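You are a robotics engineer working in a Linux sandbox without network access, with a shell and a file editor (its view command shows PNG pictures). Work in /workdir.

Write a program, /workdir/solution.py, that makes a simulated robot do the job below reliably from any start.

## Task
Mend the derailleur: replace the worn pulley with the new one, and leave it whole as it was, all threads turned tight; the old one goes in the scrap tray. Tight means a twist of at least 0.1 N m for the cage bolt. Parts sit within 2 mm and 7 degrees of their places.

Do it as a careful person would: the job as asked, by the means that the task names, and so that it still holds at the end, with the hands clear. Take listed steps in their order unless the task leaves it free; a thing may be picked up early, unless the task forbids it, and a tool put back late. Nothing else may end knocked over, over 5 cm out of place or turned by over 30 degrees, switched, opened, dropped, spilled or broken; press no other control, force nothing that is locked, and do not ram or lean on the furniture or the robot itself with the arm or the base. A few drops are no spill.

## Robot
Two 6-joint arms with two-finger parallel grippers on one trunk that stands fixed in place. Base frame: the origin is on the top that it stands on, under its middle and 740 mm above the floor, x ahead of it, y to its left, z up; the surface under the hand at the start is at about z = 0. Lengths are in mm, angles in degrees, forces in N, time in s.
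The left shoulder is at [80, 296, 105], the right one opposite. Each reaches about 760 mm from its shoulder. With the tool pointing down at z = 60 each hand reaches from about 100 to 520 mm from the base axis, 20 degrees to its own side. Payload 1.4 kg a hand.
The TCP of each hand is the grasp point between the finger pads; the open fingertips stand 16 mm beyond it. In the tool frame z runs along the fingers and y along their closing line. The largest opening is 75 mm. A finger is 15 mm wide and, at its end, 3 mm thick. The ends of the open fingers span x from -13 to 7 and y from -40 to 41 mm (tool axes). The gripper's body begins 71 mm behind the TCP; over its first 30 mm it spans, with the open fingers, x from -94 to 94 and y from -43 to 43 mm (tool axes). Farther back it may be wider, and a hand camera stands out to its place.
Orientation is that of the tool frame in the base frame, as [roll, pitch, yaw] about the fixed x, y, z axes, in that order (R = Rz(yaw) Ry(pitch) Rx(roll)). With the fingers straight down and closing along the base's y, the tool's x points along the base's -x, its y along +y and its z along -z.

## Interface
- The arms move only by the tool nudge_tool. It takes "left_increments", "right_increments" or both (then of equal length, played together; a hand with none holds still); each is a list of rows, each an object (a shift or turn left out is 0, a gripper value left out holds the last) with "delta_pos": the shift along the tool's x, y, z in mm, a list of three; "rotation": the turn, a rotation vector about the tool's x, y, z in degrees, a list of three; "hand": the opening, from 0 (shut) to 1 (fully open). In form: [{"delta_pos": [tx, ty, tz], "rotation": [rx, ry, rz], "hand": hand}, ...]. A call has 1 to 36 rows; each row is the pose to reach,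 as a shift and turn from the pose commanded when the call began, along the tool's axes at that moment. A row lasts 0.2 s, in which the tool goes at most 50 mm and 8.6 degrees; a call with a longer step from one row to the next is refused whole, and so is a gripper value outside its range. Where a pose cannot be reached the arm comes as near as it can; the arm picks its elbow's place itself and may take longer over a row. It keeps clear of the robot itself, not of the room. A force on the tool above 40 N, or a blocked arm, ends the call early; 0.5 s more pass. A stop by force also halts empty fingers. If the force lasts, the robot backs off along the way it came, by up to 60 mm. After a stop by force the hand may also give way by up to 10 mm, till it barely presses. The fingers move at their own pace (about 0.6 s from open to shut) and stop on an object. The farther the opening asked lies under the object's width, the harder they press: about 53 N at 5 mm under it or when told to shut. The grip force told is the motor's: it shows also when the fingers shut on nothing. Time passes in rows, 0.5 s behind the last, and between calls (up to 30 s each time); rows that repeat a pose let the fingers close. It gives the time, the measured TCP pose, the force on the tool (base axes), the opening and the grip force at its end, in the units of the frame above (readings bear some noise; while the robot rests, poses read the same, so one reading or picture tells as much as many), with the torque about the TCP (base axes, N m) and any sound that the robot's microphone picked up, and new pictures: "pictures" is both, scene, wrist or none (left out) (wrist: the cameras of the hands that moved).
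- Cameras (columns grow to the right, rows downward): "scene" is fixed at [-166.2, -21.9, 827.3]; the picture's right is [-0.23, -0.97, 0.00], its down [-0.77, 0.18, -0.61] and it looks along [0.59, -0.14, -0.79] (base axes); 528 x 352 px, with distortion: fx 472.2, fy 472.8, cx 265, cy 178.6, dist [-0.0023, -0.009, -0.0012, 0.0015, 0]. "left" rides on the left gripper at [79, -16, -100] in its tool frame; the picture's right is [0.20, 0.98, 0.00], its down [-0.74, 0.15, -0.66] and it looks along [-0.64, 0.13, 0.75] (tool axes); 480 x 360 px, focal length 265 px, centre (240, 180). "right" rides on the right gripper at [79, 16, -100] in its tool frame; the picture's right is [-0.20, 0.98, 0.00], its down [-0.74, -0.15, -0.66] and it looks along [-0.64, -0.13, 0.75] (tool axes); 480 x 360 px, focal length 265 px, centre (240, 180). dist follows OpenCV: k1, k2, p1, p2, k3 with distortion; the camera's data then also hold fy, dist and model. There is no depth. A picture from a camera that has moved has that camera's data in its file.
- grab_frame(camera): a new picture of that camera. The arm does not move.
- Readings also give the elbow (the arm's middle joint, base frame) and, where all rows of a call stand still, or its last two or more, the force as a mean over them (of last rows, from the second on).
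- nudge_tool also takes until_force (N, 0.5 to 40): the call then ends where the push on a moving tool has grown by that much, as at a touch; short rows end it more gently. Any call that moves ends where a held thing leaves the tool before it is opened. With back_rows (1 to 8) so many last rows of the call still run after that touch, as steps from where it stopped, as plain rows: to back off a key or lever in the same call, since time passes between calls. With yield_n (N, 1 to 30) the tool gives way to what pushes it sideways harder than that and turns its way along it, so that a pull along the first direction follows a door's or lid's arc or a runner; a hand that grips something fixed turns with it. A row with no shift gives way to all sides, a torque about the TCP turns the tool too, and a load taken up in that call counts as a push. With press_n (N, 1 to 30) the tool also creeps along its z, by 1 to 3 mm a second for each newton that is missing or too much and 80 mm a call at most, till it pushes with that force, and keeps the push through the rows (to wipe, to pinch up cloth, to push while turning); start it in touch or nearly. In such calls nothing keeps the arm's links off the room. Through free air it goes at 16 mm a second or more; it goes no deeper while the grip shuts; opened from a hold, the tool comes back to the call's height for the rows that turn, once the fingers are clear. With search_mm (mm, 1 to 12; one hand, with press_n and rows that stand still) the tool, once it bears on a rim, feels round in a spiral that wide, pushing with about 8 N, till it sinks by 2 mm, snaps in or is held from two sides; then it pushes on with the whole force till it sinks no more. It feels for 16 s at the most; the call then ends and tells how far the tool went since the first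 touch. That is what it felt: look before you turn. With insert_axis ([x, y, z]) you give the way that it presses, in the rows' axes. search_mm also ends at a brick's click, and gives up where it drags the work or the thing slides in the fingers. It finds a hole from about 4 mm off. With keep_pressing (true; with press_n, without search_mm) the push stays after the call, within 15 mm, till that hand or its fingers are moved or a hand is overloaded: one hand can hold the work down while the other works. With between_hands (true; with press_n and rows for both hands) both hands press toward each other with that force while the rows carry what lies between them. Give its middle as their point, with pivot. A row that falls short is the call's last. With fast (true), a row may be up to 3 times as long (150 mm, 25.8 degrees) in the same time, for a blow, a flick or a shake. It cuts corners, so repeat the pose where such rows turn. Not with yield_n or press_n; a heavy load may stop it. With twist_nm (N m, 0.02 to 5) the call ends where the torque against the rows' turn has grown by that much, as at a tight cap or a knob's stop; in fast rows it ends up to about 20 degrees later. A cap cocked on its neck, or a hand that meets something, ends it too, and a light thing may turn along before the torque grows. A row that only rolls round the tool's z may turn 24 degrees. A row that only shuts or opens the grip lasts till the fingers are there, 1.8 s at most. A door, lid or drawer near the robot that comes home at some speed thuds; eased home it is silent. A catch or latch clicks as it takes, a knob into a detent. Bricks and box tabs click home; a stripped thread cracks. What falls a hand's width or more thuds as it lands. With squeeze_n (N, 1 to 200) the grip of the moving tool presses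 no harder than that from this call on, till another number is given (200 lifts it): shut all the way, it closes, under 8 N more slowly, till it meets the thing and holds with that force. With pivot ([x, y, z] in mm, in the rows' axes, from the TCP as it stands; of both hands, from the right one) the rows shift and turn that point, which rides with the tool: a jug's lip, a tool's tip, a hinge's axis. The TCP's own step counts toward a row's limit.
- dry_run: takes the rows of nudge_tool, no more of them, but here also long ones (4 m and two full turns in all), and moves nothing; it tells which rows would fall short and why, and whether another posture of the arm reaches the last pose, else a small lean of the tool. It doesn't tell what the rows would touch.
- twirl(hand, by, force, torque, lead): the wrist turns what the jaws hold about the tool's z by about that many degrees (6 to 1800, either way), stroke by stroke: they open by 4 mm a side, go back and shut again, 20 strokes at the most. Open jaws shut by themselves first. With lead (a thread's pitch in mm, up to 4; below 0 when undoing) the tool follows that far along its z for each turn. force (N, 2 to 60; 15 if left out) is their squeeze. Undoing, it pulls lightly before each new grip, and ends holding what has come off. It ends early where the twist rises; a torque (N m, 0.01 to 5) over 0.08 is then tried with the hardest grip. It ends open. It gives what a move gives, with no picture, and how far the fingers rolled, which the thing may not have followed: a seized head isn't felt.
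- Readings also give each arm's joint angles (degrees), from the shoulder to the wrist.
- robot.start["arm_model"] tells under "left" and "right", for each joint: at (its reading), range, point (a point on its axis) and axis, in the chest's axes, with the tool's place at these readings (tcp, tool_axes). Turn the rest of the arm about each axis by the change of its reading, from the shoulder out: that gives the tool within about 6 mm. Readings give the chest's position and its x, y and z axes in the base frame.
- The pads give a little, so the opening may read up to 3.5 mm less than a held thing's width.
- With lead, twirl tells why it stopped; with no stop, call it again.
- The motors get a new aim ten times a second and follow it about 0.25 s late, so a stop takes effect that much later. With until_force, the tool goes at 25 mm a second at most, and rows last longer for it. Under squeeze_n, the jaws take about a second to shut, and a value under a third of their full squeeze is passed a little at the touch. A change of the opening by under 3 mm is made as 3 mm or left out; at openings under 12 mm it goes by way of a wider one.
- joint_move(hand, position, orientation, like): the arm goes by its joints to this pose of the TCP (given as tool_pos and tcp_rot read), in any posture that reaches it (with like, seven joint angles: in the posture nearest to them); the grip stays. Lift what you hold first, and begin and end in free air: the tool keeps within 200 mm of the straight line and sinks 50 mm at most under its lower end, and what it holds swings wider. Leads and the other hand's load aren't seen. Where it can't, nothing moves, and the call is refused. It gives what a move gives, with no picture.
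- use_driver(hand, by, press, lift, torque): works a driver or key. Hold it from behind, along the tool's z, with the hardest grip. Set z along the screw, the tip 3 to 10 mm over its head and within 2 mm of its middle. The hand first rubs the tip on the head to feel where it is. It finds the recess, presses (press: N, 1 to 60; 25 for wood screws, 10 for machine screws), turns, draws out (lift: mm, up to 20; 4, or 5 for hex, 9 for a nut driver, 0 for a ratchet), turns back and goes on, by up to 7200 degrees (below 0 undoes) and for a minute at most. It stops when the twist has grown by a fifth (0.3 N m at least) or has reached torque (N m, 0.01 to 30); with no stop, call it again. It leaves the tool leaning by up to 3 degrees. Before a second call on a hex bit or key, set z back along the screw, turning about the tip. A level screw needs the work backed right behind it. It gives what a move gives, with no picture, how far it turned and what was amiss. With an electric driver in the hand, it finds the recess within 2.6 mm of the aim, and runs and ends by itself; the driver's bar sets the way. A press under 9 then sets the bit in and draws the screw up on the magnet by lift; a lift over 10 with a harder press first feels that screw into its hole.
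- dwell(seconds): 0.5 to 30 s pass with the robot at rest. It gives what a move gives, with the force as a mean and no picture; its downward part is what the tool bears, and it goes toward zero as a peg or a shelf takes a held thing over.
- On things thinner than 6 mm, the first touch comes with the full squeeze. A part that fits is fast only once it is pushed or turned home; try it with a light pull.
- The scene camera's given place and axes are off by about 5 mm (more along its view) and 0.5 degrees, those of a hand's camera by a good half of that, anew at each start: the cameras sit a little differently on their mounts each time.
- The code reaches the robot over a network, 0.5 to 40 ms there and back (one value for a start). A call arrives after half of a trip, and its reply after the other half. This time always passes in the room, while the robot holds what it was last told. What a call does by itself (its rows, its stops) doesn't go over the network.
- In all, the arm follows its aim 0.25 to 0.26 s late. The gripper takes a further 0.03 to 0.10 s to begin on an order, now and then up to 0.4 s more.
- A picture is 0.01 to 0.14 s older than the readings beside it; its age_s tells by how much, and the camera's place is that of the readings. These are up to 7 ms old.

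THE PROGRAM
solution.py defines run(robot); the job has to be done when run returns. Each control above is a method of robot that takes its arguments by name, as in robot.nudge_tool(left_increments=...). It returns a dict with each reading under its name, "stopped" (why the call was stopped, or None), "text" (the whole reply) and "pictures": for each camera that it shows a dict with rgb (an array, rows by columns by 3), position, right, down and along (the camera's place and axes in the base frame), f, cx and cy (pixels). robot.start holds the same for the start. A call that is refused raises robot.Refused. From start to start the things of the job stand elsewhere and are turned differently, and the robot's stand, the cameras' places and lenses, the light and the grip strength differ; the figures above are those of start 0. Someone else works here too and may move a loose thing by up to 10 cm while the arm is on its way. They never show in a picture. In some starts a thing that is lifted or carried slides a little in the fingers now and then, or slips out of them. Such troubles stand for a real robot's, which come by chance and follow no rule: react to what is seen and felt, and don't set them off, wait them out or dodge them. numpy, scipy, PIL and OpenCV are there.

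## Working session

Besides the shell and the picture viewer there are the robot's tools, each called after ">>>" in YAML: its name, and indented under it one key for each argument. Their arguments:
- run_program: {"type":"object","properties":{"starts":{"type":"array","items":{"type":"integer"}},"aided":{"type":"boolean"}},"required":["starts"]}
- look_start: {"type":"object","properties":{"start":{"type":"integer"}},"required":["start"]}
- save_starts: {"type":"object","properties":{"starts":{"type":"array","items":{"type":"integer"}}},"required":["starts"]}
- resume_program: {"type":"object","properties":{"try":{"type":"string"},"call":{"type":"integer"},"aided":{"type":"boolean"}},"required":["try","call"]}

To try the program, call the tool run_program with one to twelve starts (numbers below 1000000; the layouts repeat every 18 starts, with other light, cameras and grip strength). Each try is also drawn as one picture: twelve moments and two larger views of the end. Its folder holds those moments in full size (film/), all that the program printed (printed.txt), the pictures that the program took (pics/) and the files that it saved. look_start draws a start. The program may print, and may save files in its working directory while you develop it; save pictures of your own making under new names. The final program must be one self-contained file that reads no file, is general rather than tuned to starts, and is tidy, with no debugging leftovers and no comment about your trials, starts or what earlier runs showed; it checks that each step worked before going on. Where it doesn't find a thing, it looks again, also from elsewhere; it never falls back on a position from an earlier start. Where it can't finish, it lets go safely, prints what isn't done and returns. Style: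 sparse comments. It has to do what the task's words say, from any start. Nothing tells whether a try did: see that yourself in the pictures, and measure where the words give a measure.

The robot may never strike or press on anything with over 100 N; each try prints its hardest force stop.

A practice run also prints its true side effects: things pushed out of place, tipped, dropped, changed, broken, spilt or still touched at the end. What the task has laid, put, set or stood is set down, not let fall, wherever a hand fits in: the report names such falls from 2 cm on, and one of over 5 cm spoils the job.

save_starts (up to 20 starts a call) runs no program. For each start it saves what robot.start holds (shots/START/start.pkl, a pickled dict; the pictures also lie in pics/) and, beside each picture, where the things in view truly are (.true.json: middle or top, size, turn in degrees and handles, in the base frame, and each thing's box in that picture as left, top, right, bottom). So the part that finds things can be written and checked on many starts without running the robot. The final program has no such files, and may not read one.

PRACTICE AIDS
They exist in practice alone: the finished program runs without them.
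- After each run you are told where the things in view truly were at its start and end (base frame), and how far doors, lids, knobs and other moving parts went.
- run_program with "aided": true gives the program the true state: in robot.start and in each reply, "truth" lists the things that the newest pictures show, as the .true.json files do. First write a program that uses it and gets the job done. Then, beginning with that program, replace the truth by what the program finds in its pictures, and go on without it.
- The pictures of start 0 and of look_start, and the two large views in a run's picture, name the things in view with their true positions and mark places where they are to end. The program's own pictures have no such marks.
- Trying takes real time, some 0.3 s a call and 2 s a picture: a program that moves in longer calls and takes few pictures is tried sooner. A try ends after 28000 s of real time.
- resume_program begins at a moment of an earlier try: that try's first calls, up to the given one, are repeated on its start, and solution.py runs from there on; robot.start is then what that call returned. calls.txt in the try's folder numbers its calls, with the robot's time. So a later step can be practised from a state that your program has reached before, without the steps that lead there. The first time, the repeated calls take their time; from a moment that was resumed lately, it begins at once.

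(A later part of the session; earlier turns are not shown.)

View /workdir/runs/060_start92/film.png

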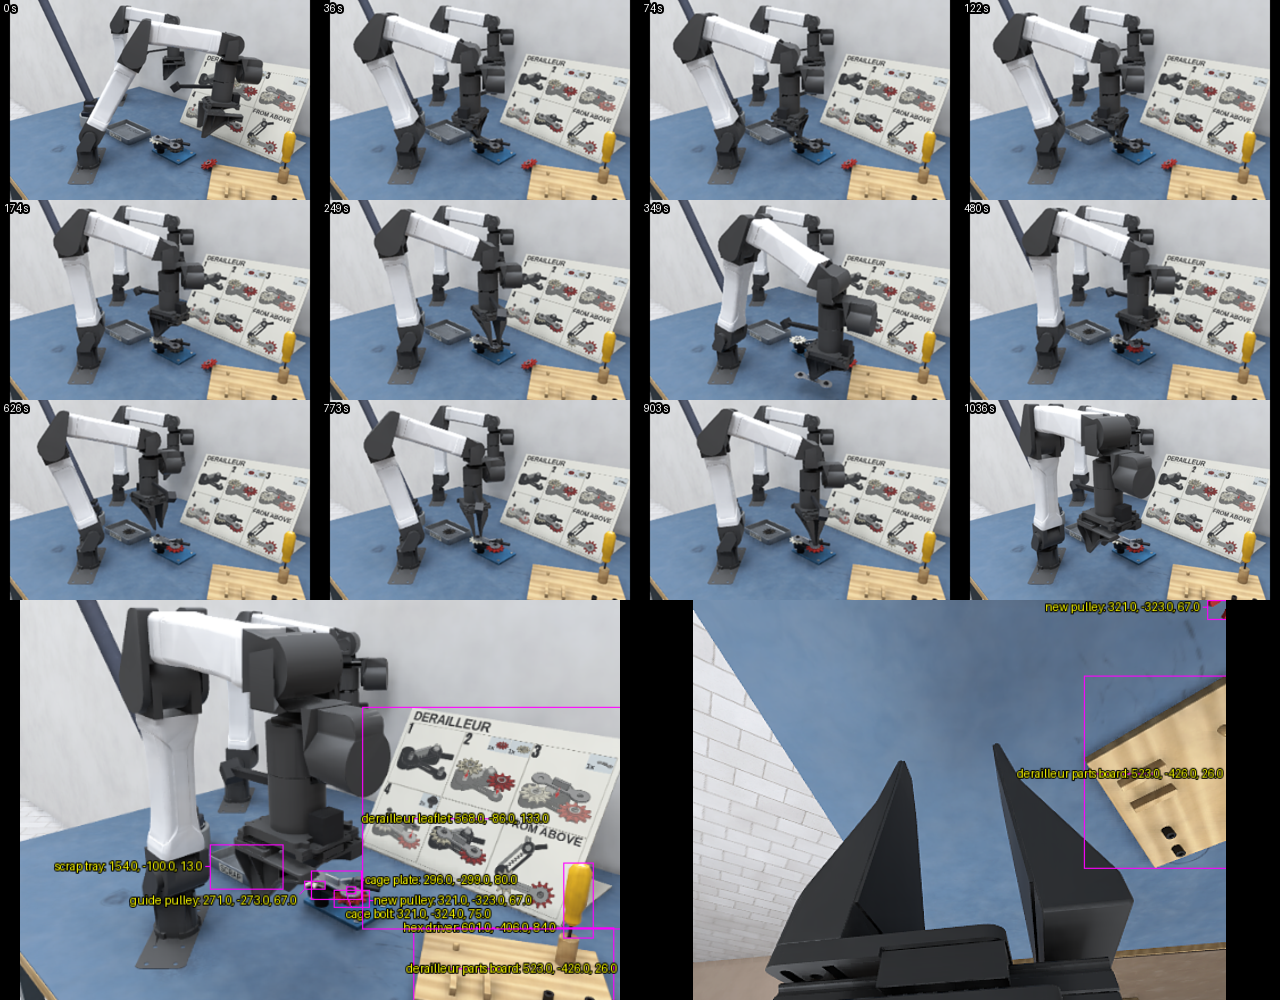

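View /workdir/runs/060_start93/film.png

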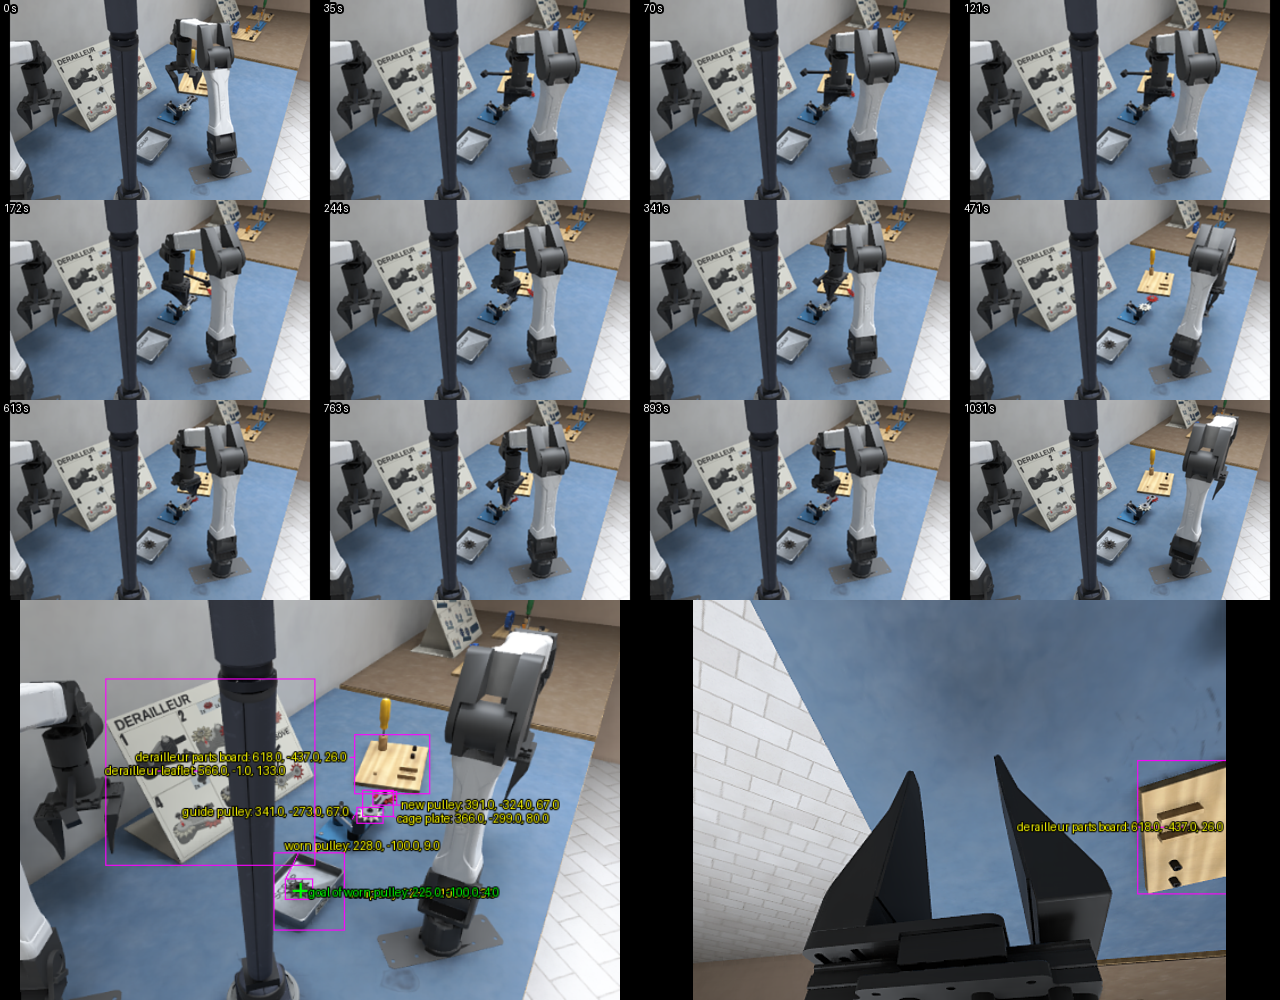

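```bash
cd /workdir; ls runs/060_start92 runs/060_start92/film; ls runs/060_start92/pics | tail -8; ls runs/060_start92/pics | wc -l; cat mont.py
```

```text
runs/060_start92:
calls.txt
film
film.png
pics
printed.txt
solution.py

runs/060_start92/film:
00_0s.png
01_36s.png
02_74s.png
03_122s.png
04_174s.png
05_249s.png
06_349s.png
07_480s.png
08_626s.png
09_773s.png
10_903s.png
11_1036s.png
784_right.json
784_right.png
804_right.json
804_right.png
826_right.json
826_right.png
858_right.json
858_right.png
210
import sys
from PIL import Image, ImageDraw
def mont(files, out, cols=3, scale=1.0, crop=None):
    ims=[]
    for f in files:
        im=Image.open(f).convert('RGB')
        if crop: im=im.crop(crop)
        im=im.resize((int(im.width*scale),int(im.height*scale)),Image.BICUBIC)
        ImageDraw.Draw(im).text((3,3),f.split('/')[-1],fill=(255,255,0))
        ims.append(im)
    W=max(i.width for i in ims);H=max(i.height for i in ims)
    cols=min(cols,len(ims))
    M=Image.new('RGB',(W*cols,H*((len(ims)+cols-1)//cols)))
    for k,im in enumerate(ims): M.paste(im,(k%cols*W,k//cols*H))
    M.save(out)
if __name__=='__main__':
    import argparse
    a=argparse.ArgumentParser();a.add_argument('files',nargs='+');a.add_argument('-o',default='tmp/m.png');a.add_argument('-c',type=int,default=3);a.add_argument('-s',type=float,default=1);a.add_argument('-b',default=None)
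    a=a.parse_args()
    mont(a.files,a.o,a.c,a.s,tuple(map(int,a.b.split(','))) if a.b else None)
```

```bash
cd /workdir; f=""; for r in 92 93; do f="$f $(ls runs/060_start$r/pics/*_right.png | sort -V | tail -6)"; done; python3 mont.py $f -c 6 -s 1.2 -b 130,20,350,220 -o tmp/m.png
```

```text
(no output)
```

View /workdir/tmp/m.png

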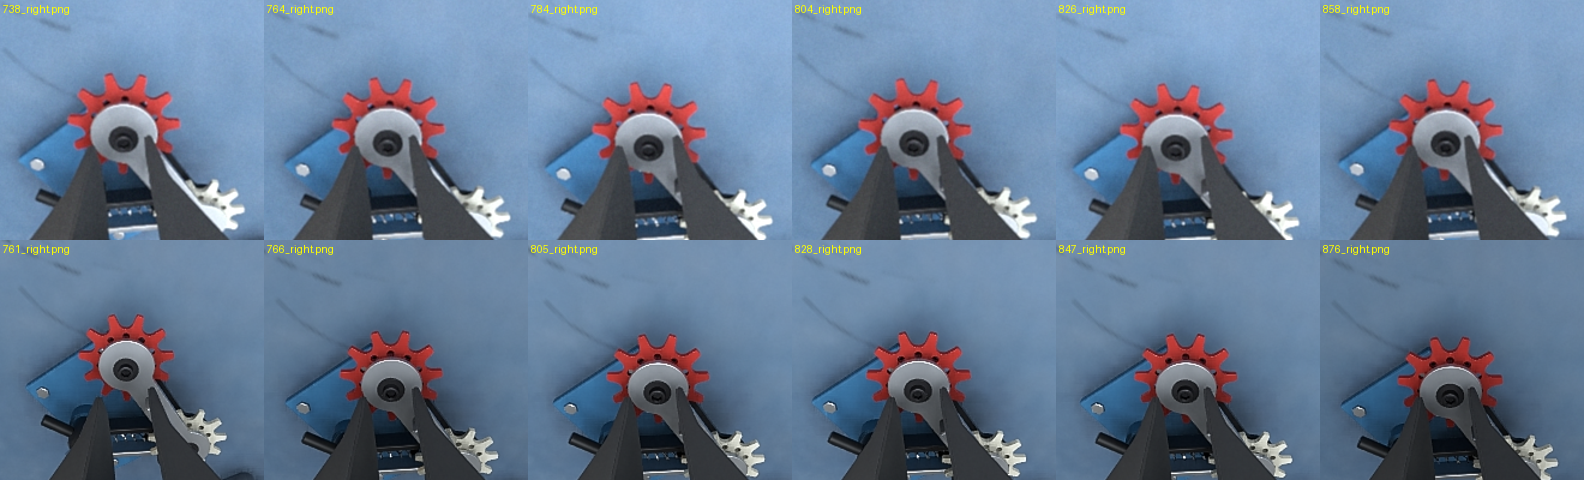

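>>> run_program:
  starts: [96,97,98,99,100,101]

```text
start 96: the program ran to its end; ended at 1011 s after 798 calls; force stops 0; side effects: none; picture: runs/061_start96/film.png
truly, at the start (base frame, mm): guide pulley middle [306.0, -238.0, 67.0], turned -45.0 degrees; new pulley middle [274.0, -368.0, 5.0], turned -166.0 degrees; cage plate middle [331.0, -263.0, 80.0], turned -45.0 degrees; cage bolt middle [356.0, -288.0, 75.0], turned -45.0 degrees; worn pulley middle [357.0, -289.0, 67.0], turned -45.0 degrees; scrap tray top [190.0, -65.0, 4.0], turned -45.0 degrees; derailleur parts board middle [596.0, -371.0, 26.0], turned -41.0 degrees; hex driver middle [675.0, -387.0, 84.0], turned -41.0 degrees; derailleur leaflet middle [585.0, -59.0, 133.0], turned -44.0 degrees; scrap tray middle [190.0, -65.0, 13.0], turned -45.0 degrees
truly, at the end (base frame, mm): guide pulley middle [306.0, -238.0, 67.0], turned -44.0 degrees; new pulley middle [356.0, -289.0, 67.0], turned -130.0 degrees; cage plate middle [331.0, -263.0, 80.0], turned -46.0 degrees; worn pulley middle [186.0, -62.0, 9.0], turned 36.0 degrees; scrap tray top [189.0, -65.0, 4.0], turned -45.0 degrees; derailleur leaflet middle [585.0, -59.0, 133.0], turned -44.0 degrees; scrap tray middle [189.0, -65.0, 13.0], turned -45.0 degrees; derailleur parts board middle [596.0, -371.0, 26.0], turned -41.0 degrees
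Setback: the new pulley isn't where it was.
A cage bolt holds a twist of 0.17 N m.
A cage bolt holds a twist of 0.17 N m.

start 97: the program ran to its end; ended at 1040 s after 840 calls; force stops 0; side effects: none; picture: runs/061_start97/film.png
truly, at the start (base frame, mm): guide pulley middle [341.0, -203.0, 67.0], turned -45.0 degrees; new pulley middle [395.0, -304.0, 5.0], turned -155.0 degrees; cage plate middle [366.0, -228.0, 80.0], turned -45.0 degrees; cage bolt middle [341.0, -202.0, 75.0], turned -45.0 degrees; cage bolt middle [392.0, -253.0, 75.0], turned -45.0 degrees; worn pulley middle [392.0, -254.0, 67.0], turned -45.0 degrees; scrap tray top [225.0, -30.0, 4.0], turned -45.0 degrees; derailleur parts board middle [637.0, -373.0, 26.0], turned -58.0 degrees; hex driver middle [708.0, -412.0, 84.0], turned -58.0 degrees; scrap tray middle [225.0, -30.0, 13.0], turned -45.0 degrees; derailleur leaflet middle [580.0, 29.0, 133.0], turned -39.0 degrees
truly, at the end (base frame, mm): guide pulley middle [341.0, -203.0, 67.0], turned -45.0 degrees; new pulley middle [392.0, -253.0, 67.0], turned -100.0 degrees; cage plate middle [366.0, -228.0, 80.0], turned -45.0 degrees; cage bolt middle [341.0, -202.0, 75.0], turned -145.0 degrees; cage bolt middle [392.0, -253.0, 75.0], turned 159.0 degrees; worn pulley middle [228.0, -31.0, 9.0], turned 14.0 degrees; scrap tray top [225.0, -30.0, 4.0], turned -45.0 degrees; scrap tray middle [225.0, -30.0, 13.0], turned -45.0 degrees; derailleur leaflet middle [580.0, 29.0, 133.0], turned -39.0 degrees; derailleur parts board middle [637.0, -373.0, 26.0], turned -58.0 degrees
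A cage bolt holds a twist of 0.17 N m.
A cage bolt holds a twist of 0.19 N m.

start 98: the program ran to its end; ended at 1041 s after 832 calls; force stops 0; side effects: none; picture: runs/061_start98/film.png
truly, at the start (base frame, mm): guide pulley middle [341.0, -203.0, 67.0], turned -45.0 degrees; cage plate middle [366.0, -228.0, 80.0], turned -45.0 degrees; cage bolt middle [341.0, -202.0, 75.0], turned -45.0 degrees; cage bolt middle [392.0, -253.0, 75.0], turned -45.0 degrees; worn pulley middle [392.0, -254.0, 67.0], turned -45.0 degrees; scrap tray top [225.0, -30.0, 4.0], turned -45.0 degrees; derailleur parts board middle [585.0, -416.0, 26.0], turned -12.0 degrees; hex driver middle [662.0, -392.0, 84.0], turned -12.0 degrees; scrap tray middle [225.0, -30.0, 13.0], turned -45.0 degrees; derailleur leaflet middle [528.0, 23.0, 133.0], turned -50.0 degrees
truly, at the end (base frame, mm): guide pulley middle [341.0, -203.0, 67.0], turned -45.0 degrees; new pulley middle [391.0, -254.0, 67.0], turned -101.0 degrees; cage plate middle [366.0, -227.0, 80.0], turned -46.0 degrees; cage bolt middle [341.0, -202.0, 75.0], turned -137.0 degrees; cage bolt middle [392.0, -253.0, 75.0], turned -93.0 degrees; worn pulley middle [224.0, -29.0, 9.0], turned 15.0 degrees; scrap tray top [225.0, -30.0, 4.0], turned -45.0 degrees; derailleur leaflet middle [528.0, 23.0, 133.0], turned -50.0 degrees; scrap tray middle [225.0, -30.0, 13.0], turned -45.0 degrees; derailleur parts board middle [585.0, -416.0, 26.0], turned -12.0 degrees; hex driver middle [662.0, -392.0, 84.0], turned -12.0 degrees
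A cage bolt holds a twist of 0.16 N m.
A cage bolt holds a twist of 0.13 N m.

start 99: the program ran to its end; ended at 1062 s after 860 calls; force stops 0; side effects: none; picture: runs/061_start99/film.png
truly, at the start (base frame, mm): guide pulley middle [270.0, -273.0, 67.0], turned -45.0 degrees; new pulley middle [482.0, -320.0, 5.0], turned -40.0 degrees; cage plate middle [296.0, -298.0, 80.0], turned -45.0 degrees; cage bolt middle [321.0, -324.0, 75.0], turned -45.0 degrees; worn pulley middle [321.0, -324.0, 67.0], turned -45.0 degrees; scrap tray top [154.0, -100.0, 4.0], turned -45.0 degrees; derailleur parts board middle [409.0, -526.0, 26.0], turned -73.0 degrees; hex driver middle [468.0, -581.0, 84.0], turned -73.0 degrees; derailleur leaflet middle [514.0, -10.0, 133.0], turned -49.0 degrees; scrap tray middle [154.0, -100.0, 13.0], turned -45.0 degrees
truly, at the end (base frame, mm): new pulley middle [321.0, -324.0, 67.0], turned -37.0 degrees; scrap tray top [154.0, -100.0, 4.0], turned -45.0 degrees; derailleur parts board middle [409.0, -526.0, 26.0], turned -73.0 degrees; hex driver middle [468.0, -581.0, 84.0], turned -73.0 degrees; derailleur leaflet middle [514.0, -10.0, 133.0], turned -49.0 degrees; scrap tray middle [154.0, -100.0, 13.0], turned -45.0 degrees
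A cage bolt holds a twist of 0.15 N m.
A cage bolt holds a twist of 0.15 N m.

start 100: the program ran to its end; ended at 948 s after 741 calls; force stops 0; side effects: none; picture: runs/061_start100/film.png
truly, at the start (base frame, mm): guide pulley middle [270.0, -273.0, 67.0], turned -45.0 degrees; new pulley middle [503.0, -437.0, 17.0], turned -10.0 degrees; cage plate middle [296.0, -298.0, 80.0], turned -45.0 degrees; cage bolt middle [270.0, -273.0, 75.0], turned -45.0 degrees; cage bolt middle [321.0, -324.0, 75.0], turned -45.0 degrees; worn pulley middle [321.0, -324.0, 67.0], turned -45.0 degrees; scrap tray top [154.0, -100.0, 4.0], turned -45.0 degrees; derailleur parts board middle [516.0, -416.0, 26.0], turned -47.0 degrees; hex driver middle [592.0, -440.0, 84.0], turned -47.0 degrees; derailleur leaflet middle [377.0, -40.0, 133.0], turned -44.0 degrees; scrap tray middle [154.0, -100.0, 13.0], turned -45.0 degrees
truly, at the end (base frame, mm): guide pulley middle [270.0, -273.0, 67.0], turned -45.0 degrees; new pulley middle [321.0, -324.0, 67.0], turned 55.0 degrees; cage plate middle [295.0, -299.0, 80.0], turned -46.0 degrees; cage bolt middle [270.0, -273.0, 75.0], turned -109.0 degrees; cage bolt middle [321.0, -324.0, 75.0], turned -85.0 degrees; worn pulley middle [160.0, -93.0, 9.0], turned 32.0 degrees; scrap tray top [154.0, -100.0, 4.0], turned -45.0 degrees; derailleur leaflet middle [377.0, -40.0, 133.0], turned -44.0 degrees; derailleur parts board middle [516.0, -416.0, 26.0], turned -47.0 degrees; hex driver middle [592.0, -440.0, 84.0], turned -47.0 degrees; scrap tray middle [154.0, -100.0, 13.0], turned -45.0 degrees
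A cage bolt holds a twist of 0.18 N m.
A cage bolt holds a twist of 0.17 N m.

start 101: the program ran to its end; ended at 1140 s after 913 calls; force stops 0; side effects: none; picture: runs/061_start101/film.png
truly, at the start (base frame, mm): guide pulley middle [377.0, -238.0, 67.0], turned -45.0 degrees; new pulley middle [647.0, -302.0, 5.0], turned -53.0 degrees; cage plate middle [402.0, -263.0, 80.0], turned -45.0 degrees; cage bolt middle [376.0, -238.0, 75.0], turned -45.0 degrees; cage bolt middle [427.0, -288.0, 75.0], turned -45.0 degrees; worn pulley middle [427.0, -289.0, 67.0], turned -45.0 degrees; scrap tray top [260.0, -65.0, 4.0], turned -45.0 degrees; derailleur parts board middle [592.0, -471.0, 26.0], turned -21.0 degrees; scrap tray middle [260.0, -65.0, 13.0], turned -45.0 degrees; derailleur leaflet middle [564.0, 9.0, 133.0], turned -51.0 degrees
truly, at the end (base frame, mm): guide pulley middle [377.0, -238.0, 67.0], turned -45.0 degrees; new pulley middle [427.0, -289.0, 67.0], turned -46.0 degrees; cage plate middle [401.0, -263.0, 80.0], turned -45.0 degrees; cage bolt middle [376.0, -238.0, 75.0], turned -128.0 degrees; worn pulley middle [264.0, -68.0, 9.0], turned 16.0 degrees; scrap tray top [260.0, -65.0, 4.0], turned -45.0 degrees; scrap tray middle [260.0, -65.0, 13.0], turned -45.0 degrees; derailleur leaflet middle [564.0, 9.0, 133.0], turned -51.0 degrees; derailleur parts board middle [592.0, -471.0, 26.0], turned -21.0 degrees
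A cage bolt holds a twist of 0.18 N m.
A cage bolt holds a twist of 0.16 N m.
```

>>> run_program:
  starts: [102,103,104,105,106,107]

```text
start 102: the program ran to its end; ended at 1159 s after 907 calls; force stops 0; side effects: none; picture: runs/062_start102/film.png
truly, at the start (base frame, mm): guide pulley middle [341.0, -203.0, 67.0], turned -45.0 degrees; new pulley middle [647.0, -268.0, 5.0], turned -127.0 degrees; cage plate middle [366.0, -228.0, 80.0], turned -45.0 degrees; cage bolt middle [341.0, -202.0, 75.0], turned -45.0 degrees; cage bolt middle [392.0, -253.0, 75.0], turned -45.0 degrees; worn pulley middle [392.0, -254.0, 67.0], turned -45.0 degrees; scrap tray top [225.0, -30.0, 4.0], turned -45.0 degrees; derailleur parts board middle [556.0, -418.0, 26.0], turned -65.0 degrees; scrap tray middle [225.0, -30.0, 13.0], turned -45.0 degrees; derailleur leaflet middle [567.0, 35.0, 133.0], turned -44.0 degrees
truly, at the end (base frame, mm): guide pulley middle [341.0, -203.0, 67.0], turned -45.0 degrees; new pulley middle [391.0, -253.0, 67.0], turned -134.0 degrees; cage plate middle [366.0, -228.0, 80.0], turned -45.0 degrees; worn pulley middle [225.0, -29.0, 9.0], turned 15.0 degrees; scrap tray top [225.0, -30.0, 4.0], turned -45.0 degrees; scrap tray middle [225.0, -30.0, 13.0], turned -45.0 degrees; derailleur parts board middle [556.0, -418.0, 26.0], turned -65.0 degrees; derailleur leaflet middle [567.0, 35.0, 133.0], turned -44.0 degrees; hex driver middle [621.0, -465.0, 84.0], turned -65.0 degrees
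A cage bolt holds a twist of 0.16 N m.
A cage bolt holds a twist of 0.17 N m.

start 103: the program ran to its end; ended at 1077 s after 846 calls; force stops 0; side effects: none; picture: runs/062_start103/film.png
truly, at the start (base frame, mm): guide pulley middle [341.0, -273.0, 67.0], turned -45.0 degrees; new pulley middle [556.0, -308.0, 5.0], turned 40.0 degrees; cage plate middle [366.0, -298.0, 80.0], turned -45.0 degrees; cage bolt middle [341.0, -273.0, 75.0], turned -45.0 degrees; cage bolt middle [392.0, -324.0, 75.0], turned -45.0 degrees; worn pulley middle [392.0, -324.0, 67.0], turned -45.0 degrees; scrap tray top [225.0, -100.0, 4.0], turned -45.0 degrees; scrap tray middle [225.0, -100.0, 13.0], turned -45.0 degrees; derailleur leaflet middle [560.0, -52.0, 133.0], turned -48.0 degrees; derailleur parts board middle [523.0, -535.0, 26.0], turned -61.0 degrees; hex driver middle [591.0, -578.0, 84.0], turned -61.0 degrees
truly, at the end (base frame, mm): guide pulley middle [341.0, -273.0, 67.0], turned -45.0 degrees; new pulley middle [391.0, -323.0, 67.0], turned 160.0 degrees; cage plate middle [366.0, -298.0, 80.0], turned -46.0 degrees; cage bolt middle [341.0, -273.0, 75.0], turned -121.0 degrees; cage bolt middle [392.0, -324.0, 75.0], turned -153.0 degrees; worn pulley middle [230.0, -103.0, 9.0], turned 21.0 degrees; scrap tray top [225.0, -100.0, 4.0], turned -45.0 degrees; derailleur leaflet middle [560.0, -52.0, 133.0], turned -48.0 degrees; derailleur parts board middle [523.0, -535.0, 26.0], turned -61.0 degrees; hex driver middle [591.0, -578.0, 84.0], turned -61.0 degrees; scrap tray middle [225.0, -100.0, 13.0], turned -45.0 degrees
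Setback: the worn pulley is not seen in the tray.
A cage bolt holds a twist of 0.16 N m.
A cage bolt holds a twist of 0.14 N m.

start 104: the program ran to its end; ended at 965 s after 773 calls; force stops 0; side effects: none; picture: runs/062_start104/film.png
truly, at the start (base frame, mm): guide pulley middle [341.0, -203.0, 67.0], turned -45.0 degrees; new pulley middle [296.0, -323.0, 5.0], turned 93.0 degrees; cage plate middle [366.0, -228.0, 80.0], turned -45.0 degrees; cage bolt middle [341.0, -202.0, 75.0], turned -45.0 degrees; cage bolt middle [392.0, -253.0, 75.0], turned -45.0 degrees; worn pulley middle [392.0, -254.0, 67.0], turned -45.0 degrees; scrap tray top [225.0, -30.0, 4.0], turned -45.0 degrees; derailleur parts board middle [454.0, -421.0, 26.0], turned -46.0 degrees; scrap tray middle [225.0, -30.0, 13.0], turned -45.0 degrees; derailleur leaflet middle [649.0, -27.0, 133.0], turned -37.0 degrees
truly, at the end (base frame, mm): guide pulley middle [341.0, -203.0, 67.0], turned -46.0 degrees; new pulley middle [392.0, -253.0, 67.0], turned 117.0 degrees; cage plate middle [366.0, -227.0, 80.0], turned -46.0 degrees; cage bolt middle [341.0, -202.0, 75.0], turned -152.0 degrees; cage bolt middle [392.0, -253.0, 75.0], turned -151.0 degrees; worn pulley middle [225.0, -29.0, 9.0], turned 15.0 degrees; scrap tray top [225.0, -30.0, 4.0], turned -45.0 degrees; derailleur parts board middle [454.0, -421.0, 26.0], turned -46.0 degrees; hex driver middle [531.0, -443.0, 84.0], turned -46.0 degrees; scrap tray middle [225.0, -30.0, 13.0], turned -45.0 degrees; derailleur leaflet middle [649.0, -27.0, 133.0], turned -37.0 degrees
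A cage bolt holds a twist of 0.17 N m.
A cage bolt holds a twist of 0.17 N m.

start 105: the program ran to its end; ended at 1170 s after 945 calls; force stops 2, the hardest at 44 N; side effects: none; picture: runs/062_start105/film.png
truly, at the start (base frame, mm): guide pulley middle [377.0, -238.0, 67.0], turned -45.0 degrees; new pulley middle [618.0, -342.0, 17.0], turned 154.0 degrees; cage plate middle [402.0, -263.0, 80.0], turned -45.0 degrees; cage bolt middle [376.0, -238.0, 75.0], turned -45.0 degrees; cage bolt middle [427.0, -288.0, 75.0], turned -45.0 degrees; worn pulley middle [427.0, -289.0, 67.0], turned -45.0 degrees; scrap tray top [260.0, -65.0, 4.0], turned -45.0 degrees; derailleur parts board middle [629.0, -331.0, 26.0], turned -41.0 degrees; scrap tray middle [260.0, -65.0, 13.0], turned -45.0 degrees; hex driver middle [709.0, -347.0, 84.0], turned -41.0 degrees; derailleur leaflet middle [600.0, 29.0, 133.0], turned -52.0 degrees
truly, at the end (base frame, mm): guide pulley middle [376.0, -238.0, 67.0], turned -45.0 degrees; new pulley middle [427.0, -288.0, 67.0], turned 142.0 degrees; cage plate middle [401.0, -263.0, 80.0], turned -46.0 degrees; worn pulley middle [266.0, -65.0, 9.0], turned 14.0 degrees; scrap tray top [260.0, -65.0, 4.0], turned -45.0 degrees; scrap tray middle [260.0, -65.0, 13.0], turned -45.0 degrees; derailleur leaflet middle [600.0, 29.0, 133.0], turned -52.0 degrees; derailleur parts board middle [629.0, -331.0, 26.0], turned -41.0 degrees
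Setback: the hand met something on its way.
Setback: the hand met something on its way.
Setback: the cage plate slipped out of the fingers.
A cage bolt holds a twist of 0.16 N m.
A cage bolt holds a twist of 0.17 N m.

start 106: the program ran to its end; ended at 991 s after 801 calls; force stops 0; side effects: none; picture: runs/062_start106/film.png
truly, at the start (base frame, mm): guide pulley middle [341.0, -203.0, 67.0], turned -45.0 degrees; new pulley middle [559.0, -167.0, 5.0], turned -99.0 degrees; cage plate middle [366.0, -228.0, 80.0], turned -45.0 degrees; cage bolt middle [341.0, -202.0, 75.0], turned -45.0 degrees; cage bolt middle [392.0, -253.0, 75.0], turned -45.0 degrees; worn pulley middle [392.0, -254.0, 67.0], turned -45.0 degrees; scrap tray top [225.0, -30.0, 4.0], turned -45.0 degrees; derailleur parts board middle [608.0, -396.0, 26.0], turned -28.0 degrees; hex driver middle [688.0, -393.0, 84.0], turned -28.0 degrees; scrap tray middle [225.0, -30.0, 13.0], turned -45.0 degrees; derailleur leaflet middle [641.0, -33.0, 133.0], turned -44.0 degrees
truly, at the end (base frame, mm): guide pulley middle [341.0, -203.0, 67.0], turned -46.0 degrees; new pulley middle [392.0, -253.0, 67.0], turned 139.0 degrees; cage plate middle [366.0, -228.0, 80.0], turned -46.0 degrees; cage bolt middle [341.0, -202.0, 75.0], turned -133.0 degrees; cage bolt middle [392.0, -253.0, 75.0], turned -171.0 degrees; worn pulley middle [227.0, -28.0, 9.0], turned 14.0 degrees; scrap tray top [225.0, -30.0, 4.0], turned -45.0 degrees; scrap tray middle [225.0, -30.0, 13.0], turned -45.0 degrees; derailleur leaflet middle [641.0, -33.0, 133.0], turned -44.0 degrees; derailleur parts board middle [608.0, -396.0, 26.0], turned -28.0 degrees
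A cage bolt holds a twist of 0.17 N m.
A cage bolt holds a twist of 0.17 N m.

start 107: the program ran to its end; ended at 978 s after 797 calls; force stops 0; side effects: none; picture: runs/062_start107/film.png
truly, at the start (base frame, mm): guide pulley middle [306.0, -238.0, 67.0], turned -45.0 degrees; new pulley middle [409.0, -255.0, 7.0], turned 2.0 degrees; cage plate middle [331.0, -263.0, 80.0], turned -45.0 degrees; cage bolt middle [305.0, -238.0, 75.0], turned -45.0 degrees; cage bolt middle [356.0, -288.0, 75.0], turned -45.0 degrees; worn pulley middle [357.0, -289.0, 67.0], turned -45.0 degrees; scrap tray top [190.0, -65.0, 4.0], turned -45.0 degrees; derailleur parts board middle [574.0, -433.0, 26.0], turned -21.0 degrees; derailleur leaflet middle [472.0, -16.0, 133.0], turned -43.0 degrees; hex driver middle [653.0, -420.0, 84.0], turned -21.0 degrees; scrap tray middle [190.0, -65.0, 13.0], turned -45.0 degrees
truly, at the end (base frame, mm): guide pulley middle [306.0, -238.0, 67.0], turned -45.0 degrees; new pulley middle [357.0, -288.0, 67.0], turned 2.0 degrees; cage plate middle [330.0, -263.0, 80.0], turned -45.0 degrees; cage bolt middle [305.0, -238.0, 75.0], turned -132.0 degrees; cage bolt middle [356.0, -288.0, 75.0], turned -95.0 degrees; worn pulley middle [185.0, -63.0, 9.0], turned 28.0 degrees; scrap tray top [190.0, -65.0, 4.0], turned -45.0 degrees; derailleur leaflet middle [472.0, -16.0, 133.0], turned -43.0 degrees; scrap tray middle [190.0, -65.0, 13.0], turned -45.0 degrees; derailleur parts board middle [574.0, -433.0, 26.0], turned -21.0 degrees; hex driver middle [653.0, -420.0, 84.0], turned -21.0 degrees
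A cage bolt holds a twist of 0.16 N m.
A cage bolt holds a twist of 0.17 N m.
```

View /workdir/runs/062_start105/film.png

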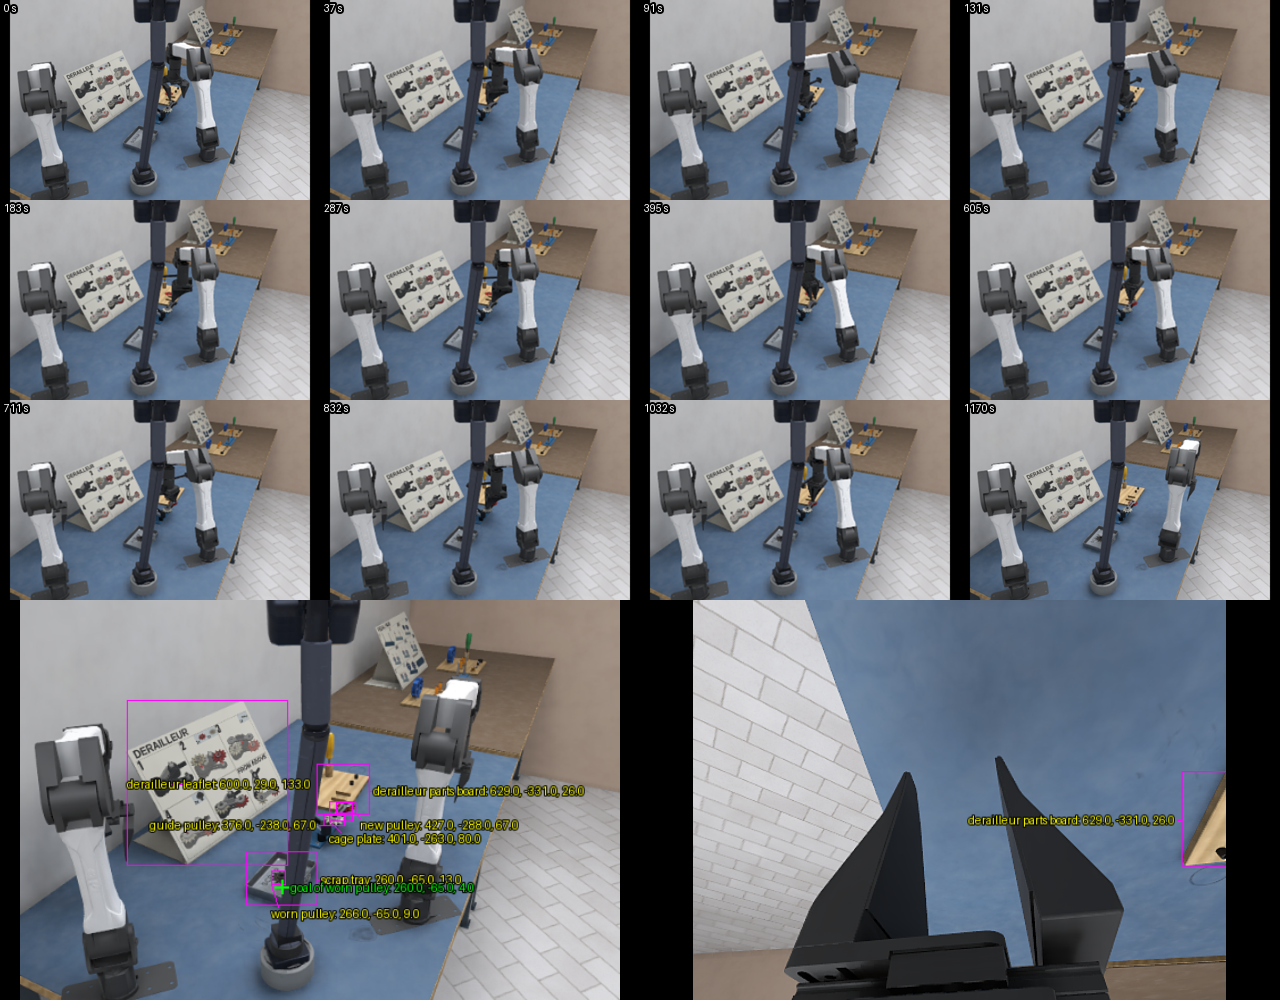

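```bash
cd /workdir; head -5 runs/062_start105/calls.txt | cut -c1-300; grep -niE "stop|force|slip|left the|thud" runs/062_start105/calls.txt | cut -c1-260 | head -20; ls runs/062_start105/pics/*_right.png | sort -V | xargs -n1 basename | tr '\n' ' '
```

```text
1 1.1 s nudge_tool
2 2.3 s nudge_tool
3 2.3 s grab_frame
4 2.4 s grab_frame
5 3.7 s nudge_tool
000_right.png 003_right.png 004_right.png 006_right.png 009_right.png 011_right.png 013_right.png 016_right.png 018_right.png 020_right.png 023_right.png 025_right.png 027_right.png 030_right.png 032_right.png 034_right.png 036_right.png 039_right.png 041_right.png 043_right.png 046_right.png 051_right.png 065_right.png 077_right.png 086_right.png 100_right.png 110_right.png 123_right.png 134_right.png 145_right.png 155_right.png 164_right.png 175_right.png 178_right.png 184_right.png 206_right.png 215_right.png 224_right.png 235_right.png 245_right.png 254_right.png 262_right.png 273_right.png 282_right.png 293_right.png 302_right.png 305_right.png 308_right.png 316_right.png 324_right.png 340_right.png 342_right.png 344_right.png 347_right.png 356_right.png 359_right.png 363_right.png 366_right.png 375_right.png 378_right.png 385_right.png 388_right.png 390_right.png 396_right.png 403_right.png 416_right.png 419_right.png 427_right.png 433_right.png 438_right.png 446_right.png 450_right.png 457_right.png 462_right.png 467_right.png 475_right.png 480_right.png 494_right.png 498_right.png 502_right.png 507_right.png 515_right.png 520_right.png 526_right.png 531_right.png 550_right.png 554_right.png 557_right.png 562_right.png 564_right.png 572_right.png 576_right.png 583_right.png 587_right.png 616_right.png 620_right.png 625_right.png 629_right.png 633_right.png 639_right.png 647_right.png 657_right.png 667_right.png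 675_right.png 684_right.png 693_right.png 696_right.png 702_right.png 711_right.png 722_right.png 730_right.png 739_right.png 748_right.png 758_right.png 767_right.png 770_right.png 778_right.png 806_right.png 824_right.png 847_right.png 880_right.png 883_right.png 887_right.png 916_right.png 936_right.png 959_right.png 981_right.png 1003_right.png 
```

```bash
cd /workdir; P=runs/062_start105/pics; f=""; for k in 385 388 390 396 403 416 419 427 433 438 446 450 457 462 467 475 480 494 498 502 507 515 520 526 531 550 554 557 562 564 572 576 583 587 616 620; do f="$f $P/${k}_right.png"; done; python3 mont.py $f -c 6 -s 0.62 -b 0,0,480,300 -o tmp/m.png; sed -n 380,440p runs/062_start105/calls.txt | tr '\n' ';'
```

```text
380 448.8 s nudge_tool;381 449.5 s nudge_tool;382 450.2 s nudge_tool;383 451.0 s nudge_tool;384 451.7 s nudge_tool;385 451.7 s grab_frame;386 452.5 s nudge_tool;387 453.8 s nudge_tool;388 454.5 s nudge_tool;389 456.1 s nudge_tool;390 459.0 s nudge_tool;391 459.0 s grab_frame;392 460.0 s nudge_tool;393 464.6 s nudge_tool;394 465.5 s nudge_tool;395 465.5 s grab_frame;396 466.4 s nudge_tool;397 468.3 s nudge_tool;398 469.9 s nudge_tool;399 472.0 s nudge_tool;400 473.1 s nudge_tool;401 474.6 s nudge_tool;402 475.6 s nudge_tool;403 475.6 s grab_frame;404 477.8 s nudge_tool;405 480.9 s nudge_tool;406 483.2 s nudge_tool;407 483.3 s grab_frame;408 486.0 s nudge_tool;409 487.5 s nudge_tool;410 488.2 s nudge_tool;411 489.0 s nudge_tool;412 489.7 s nudge_tool;413 489.7 s grab_frame;414 490.9 s nudge_tool;415 491.6 s nudge_tool;416 492.4 s nudge_tool;417 493.1 s nudge_tool;418 493.1 s grab_frame;419 493.9 s nudge_tool;420 494.6 s nudge_tool;421 495.4 s nudge_tool;422 496.2 s nudge_tool;423 496.2 s grab_frame;424 496.9 s nudge_tool;425 497.7 s nudge_tool;426 498.4 s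 nudge_tool;427 500.4 s nudge_tool;428 501.1 s nudge_tool;429 502.8 s nudge_tool;430 505.7 s nudge_tool;431 505.7 s grab_frame;432 507.1 s nudge_tool;433 508.5 s nudge_tool;434 512.0 s nudge_tool;435 513.0 s nudge_tool;436 513.0 s grab_frame;437 514.9 s nudge_tool;438 516.7 s nudge_tool;439 518.4 s nudge_tool;440 520.0 s nudge_tool;
```

View /workdir/tmp/m.png

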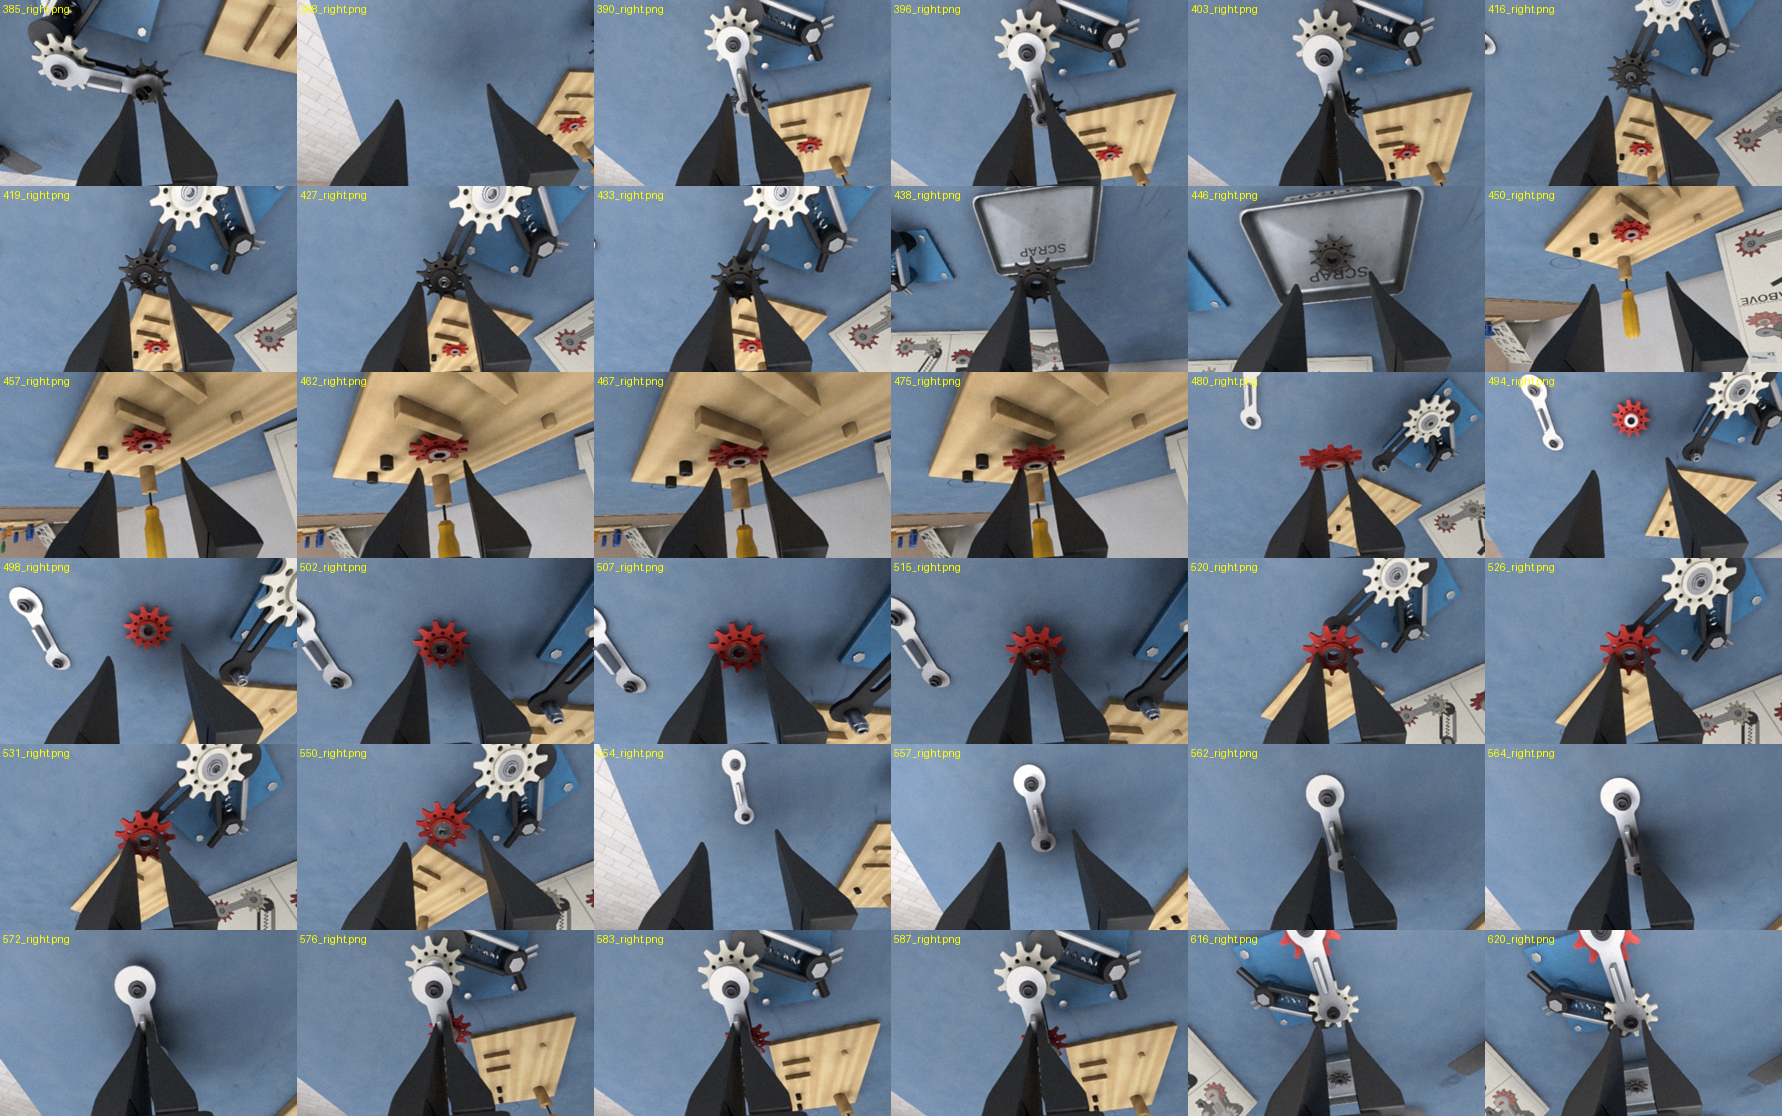

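```bash
cd /workdir; P=runs/062_start105/pics; f=""; for k in 036 039 041 043 046 051 065 077 164 175 178 184 206 215 282 293 302 305 308 316 324 340 342 344 347 356 359 363 366 375 378 385 388 390 396 403; do f="$f $P/${k}_right.png"; done; python3 mont.py $f -c 6 -s 0.62 -b 0,0,480,300 -o tmp/m.png; sed -n 280,345p runs/062_start105/calls.txt | tr '\n' ';'
```

```text
280 343.9 s nudge_tool;281 344.6 s nudge_tool;282 345.3 s nudge_tool;283 346.9 s nudge_tool;284 347.6 s nudge_tool;285 348.9 s nudge_tool;286 351.8 s nudge_tool;287 351.9 s grab_frame;288 352.9 s nudge_tool;289 353.8 s nudge_tool;290 355.6 s nudge_tool;291 356.5 s nudge_tool;292 357.5 s nudge_tool;293 358.8 s nudge_tool;294 359.8 s nudge_tool;295 360.7 s nudge_tool;296 361.7 s nudge_tool;297 362.6 s nudge_tool;298 363.6 s nudge_tool;299 365.1 s nudge_tool;300 366.4 s nudge_tool;301 368.1 s nudge_tool;302 368.1 s grab_frame;303 369.4 s nudge_tool;304 369.4 s grab_frame;305 372.7 s nudge_tool;306 372.7 s grab_frame;307 373.5 s nudge_tool;308 374.2 s nudge_tool;309 374.2 s grab_frame;310 375.0 s nudge_tool;311 376.7 s nudge_tool;312 377.4 s nudge_tool;313 380.4 s nudge_tool;314 381.7 s nudge_tool;315 382.4 s nudge_tool;316 385.4 s nudge_tool;317 385.4 s grab_frame;318 386.4 s nudge_tool;319 387.5 s nudge_tool;320 387.6 s grab_frame;321 388.3 s nudge_tool;322 389.0 s nudge_tool;323 389.8 s nudge_tool;324 389.8 s grab_frame;325 390.8 s nudge_tool;326 394.5 s nudge_tool;327 394.5 s grab_frame;328 395.3 s nudge_tool;329 396.0 s nudge_tool;330 396.8 s nudge_tool;331 397.5 s nudge_tool;332 398.2 s nudge_tool;333 398.9 s nudge_tool;334 399.7 s nudge_tool;335 399.7 s grab_frame;336 400.7 s nudge_tool;337 404.4 s nudge_tool;338 404.4 s grab_frame;339 405.2 s nudge_tool;340 405.9 s nudge_tool;341 406.6 s nudge_tool;342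 407.4 s nudge_tool;343 408.1 s nudge_tool;344 408.8 s nudge_tool;345 408.9 s grab_frame;
```

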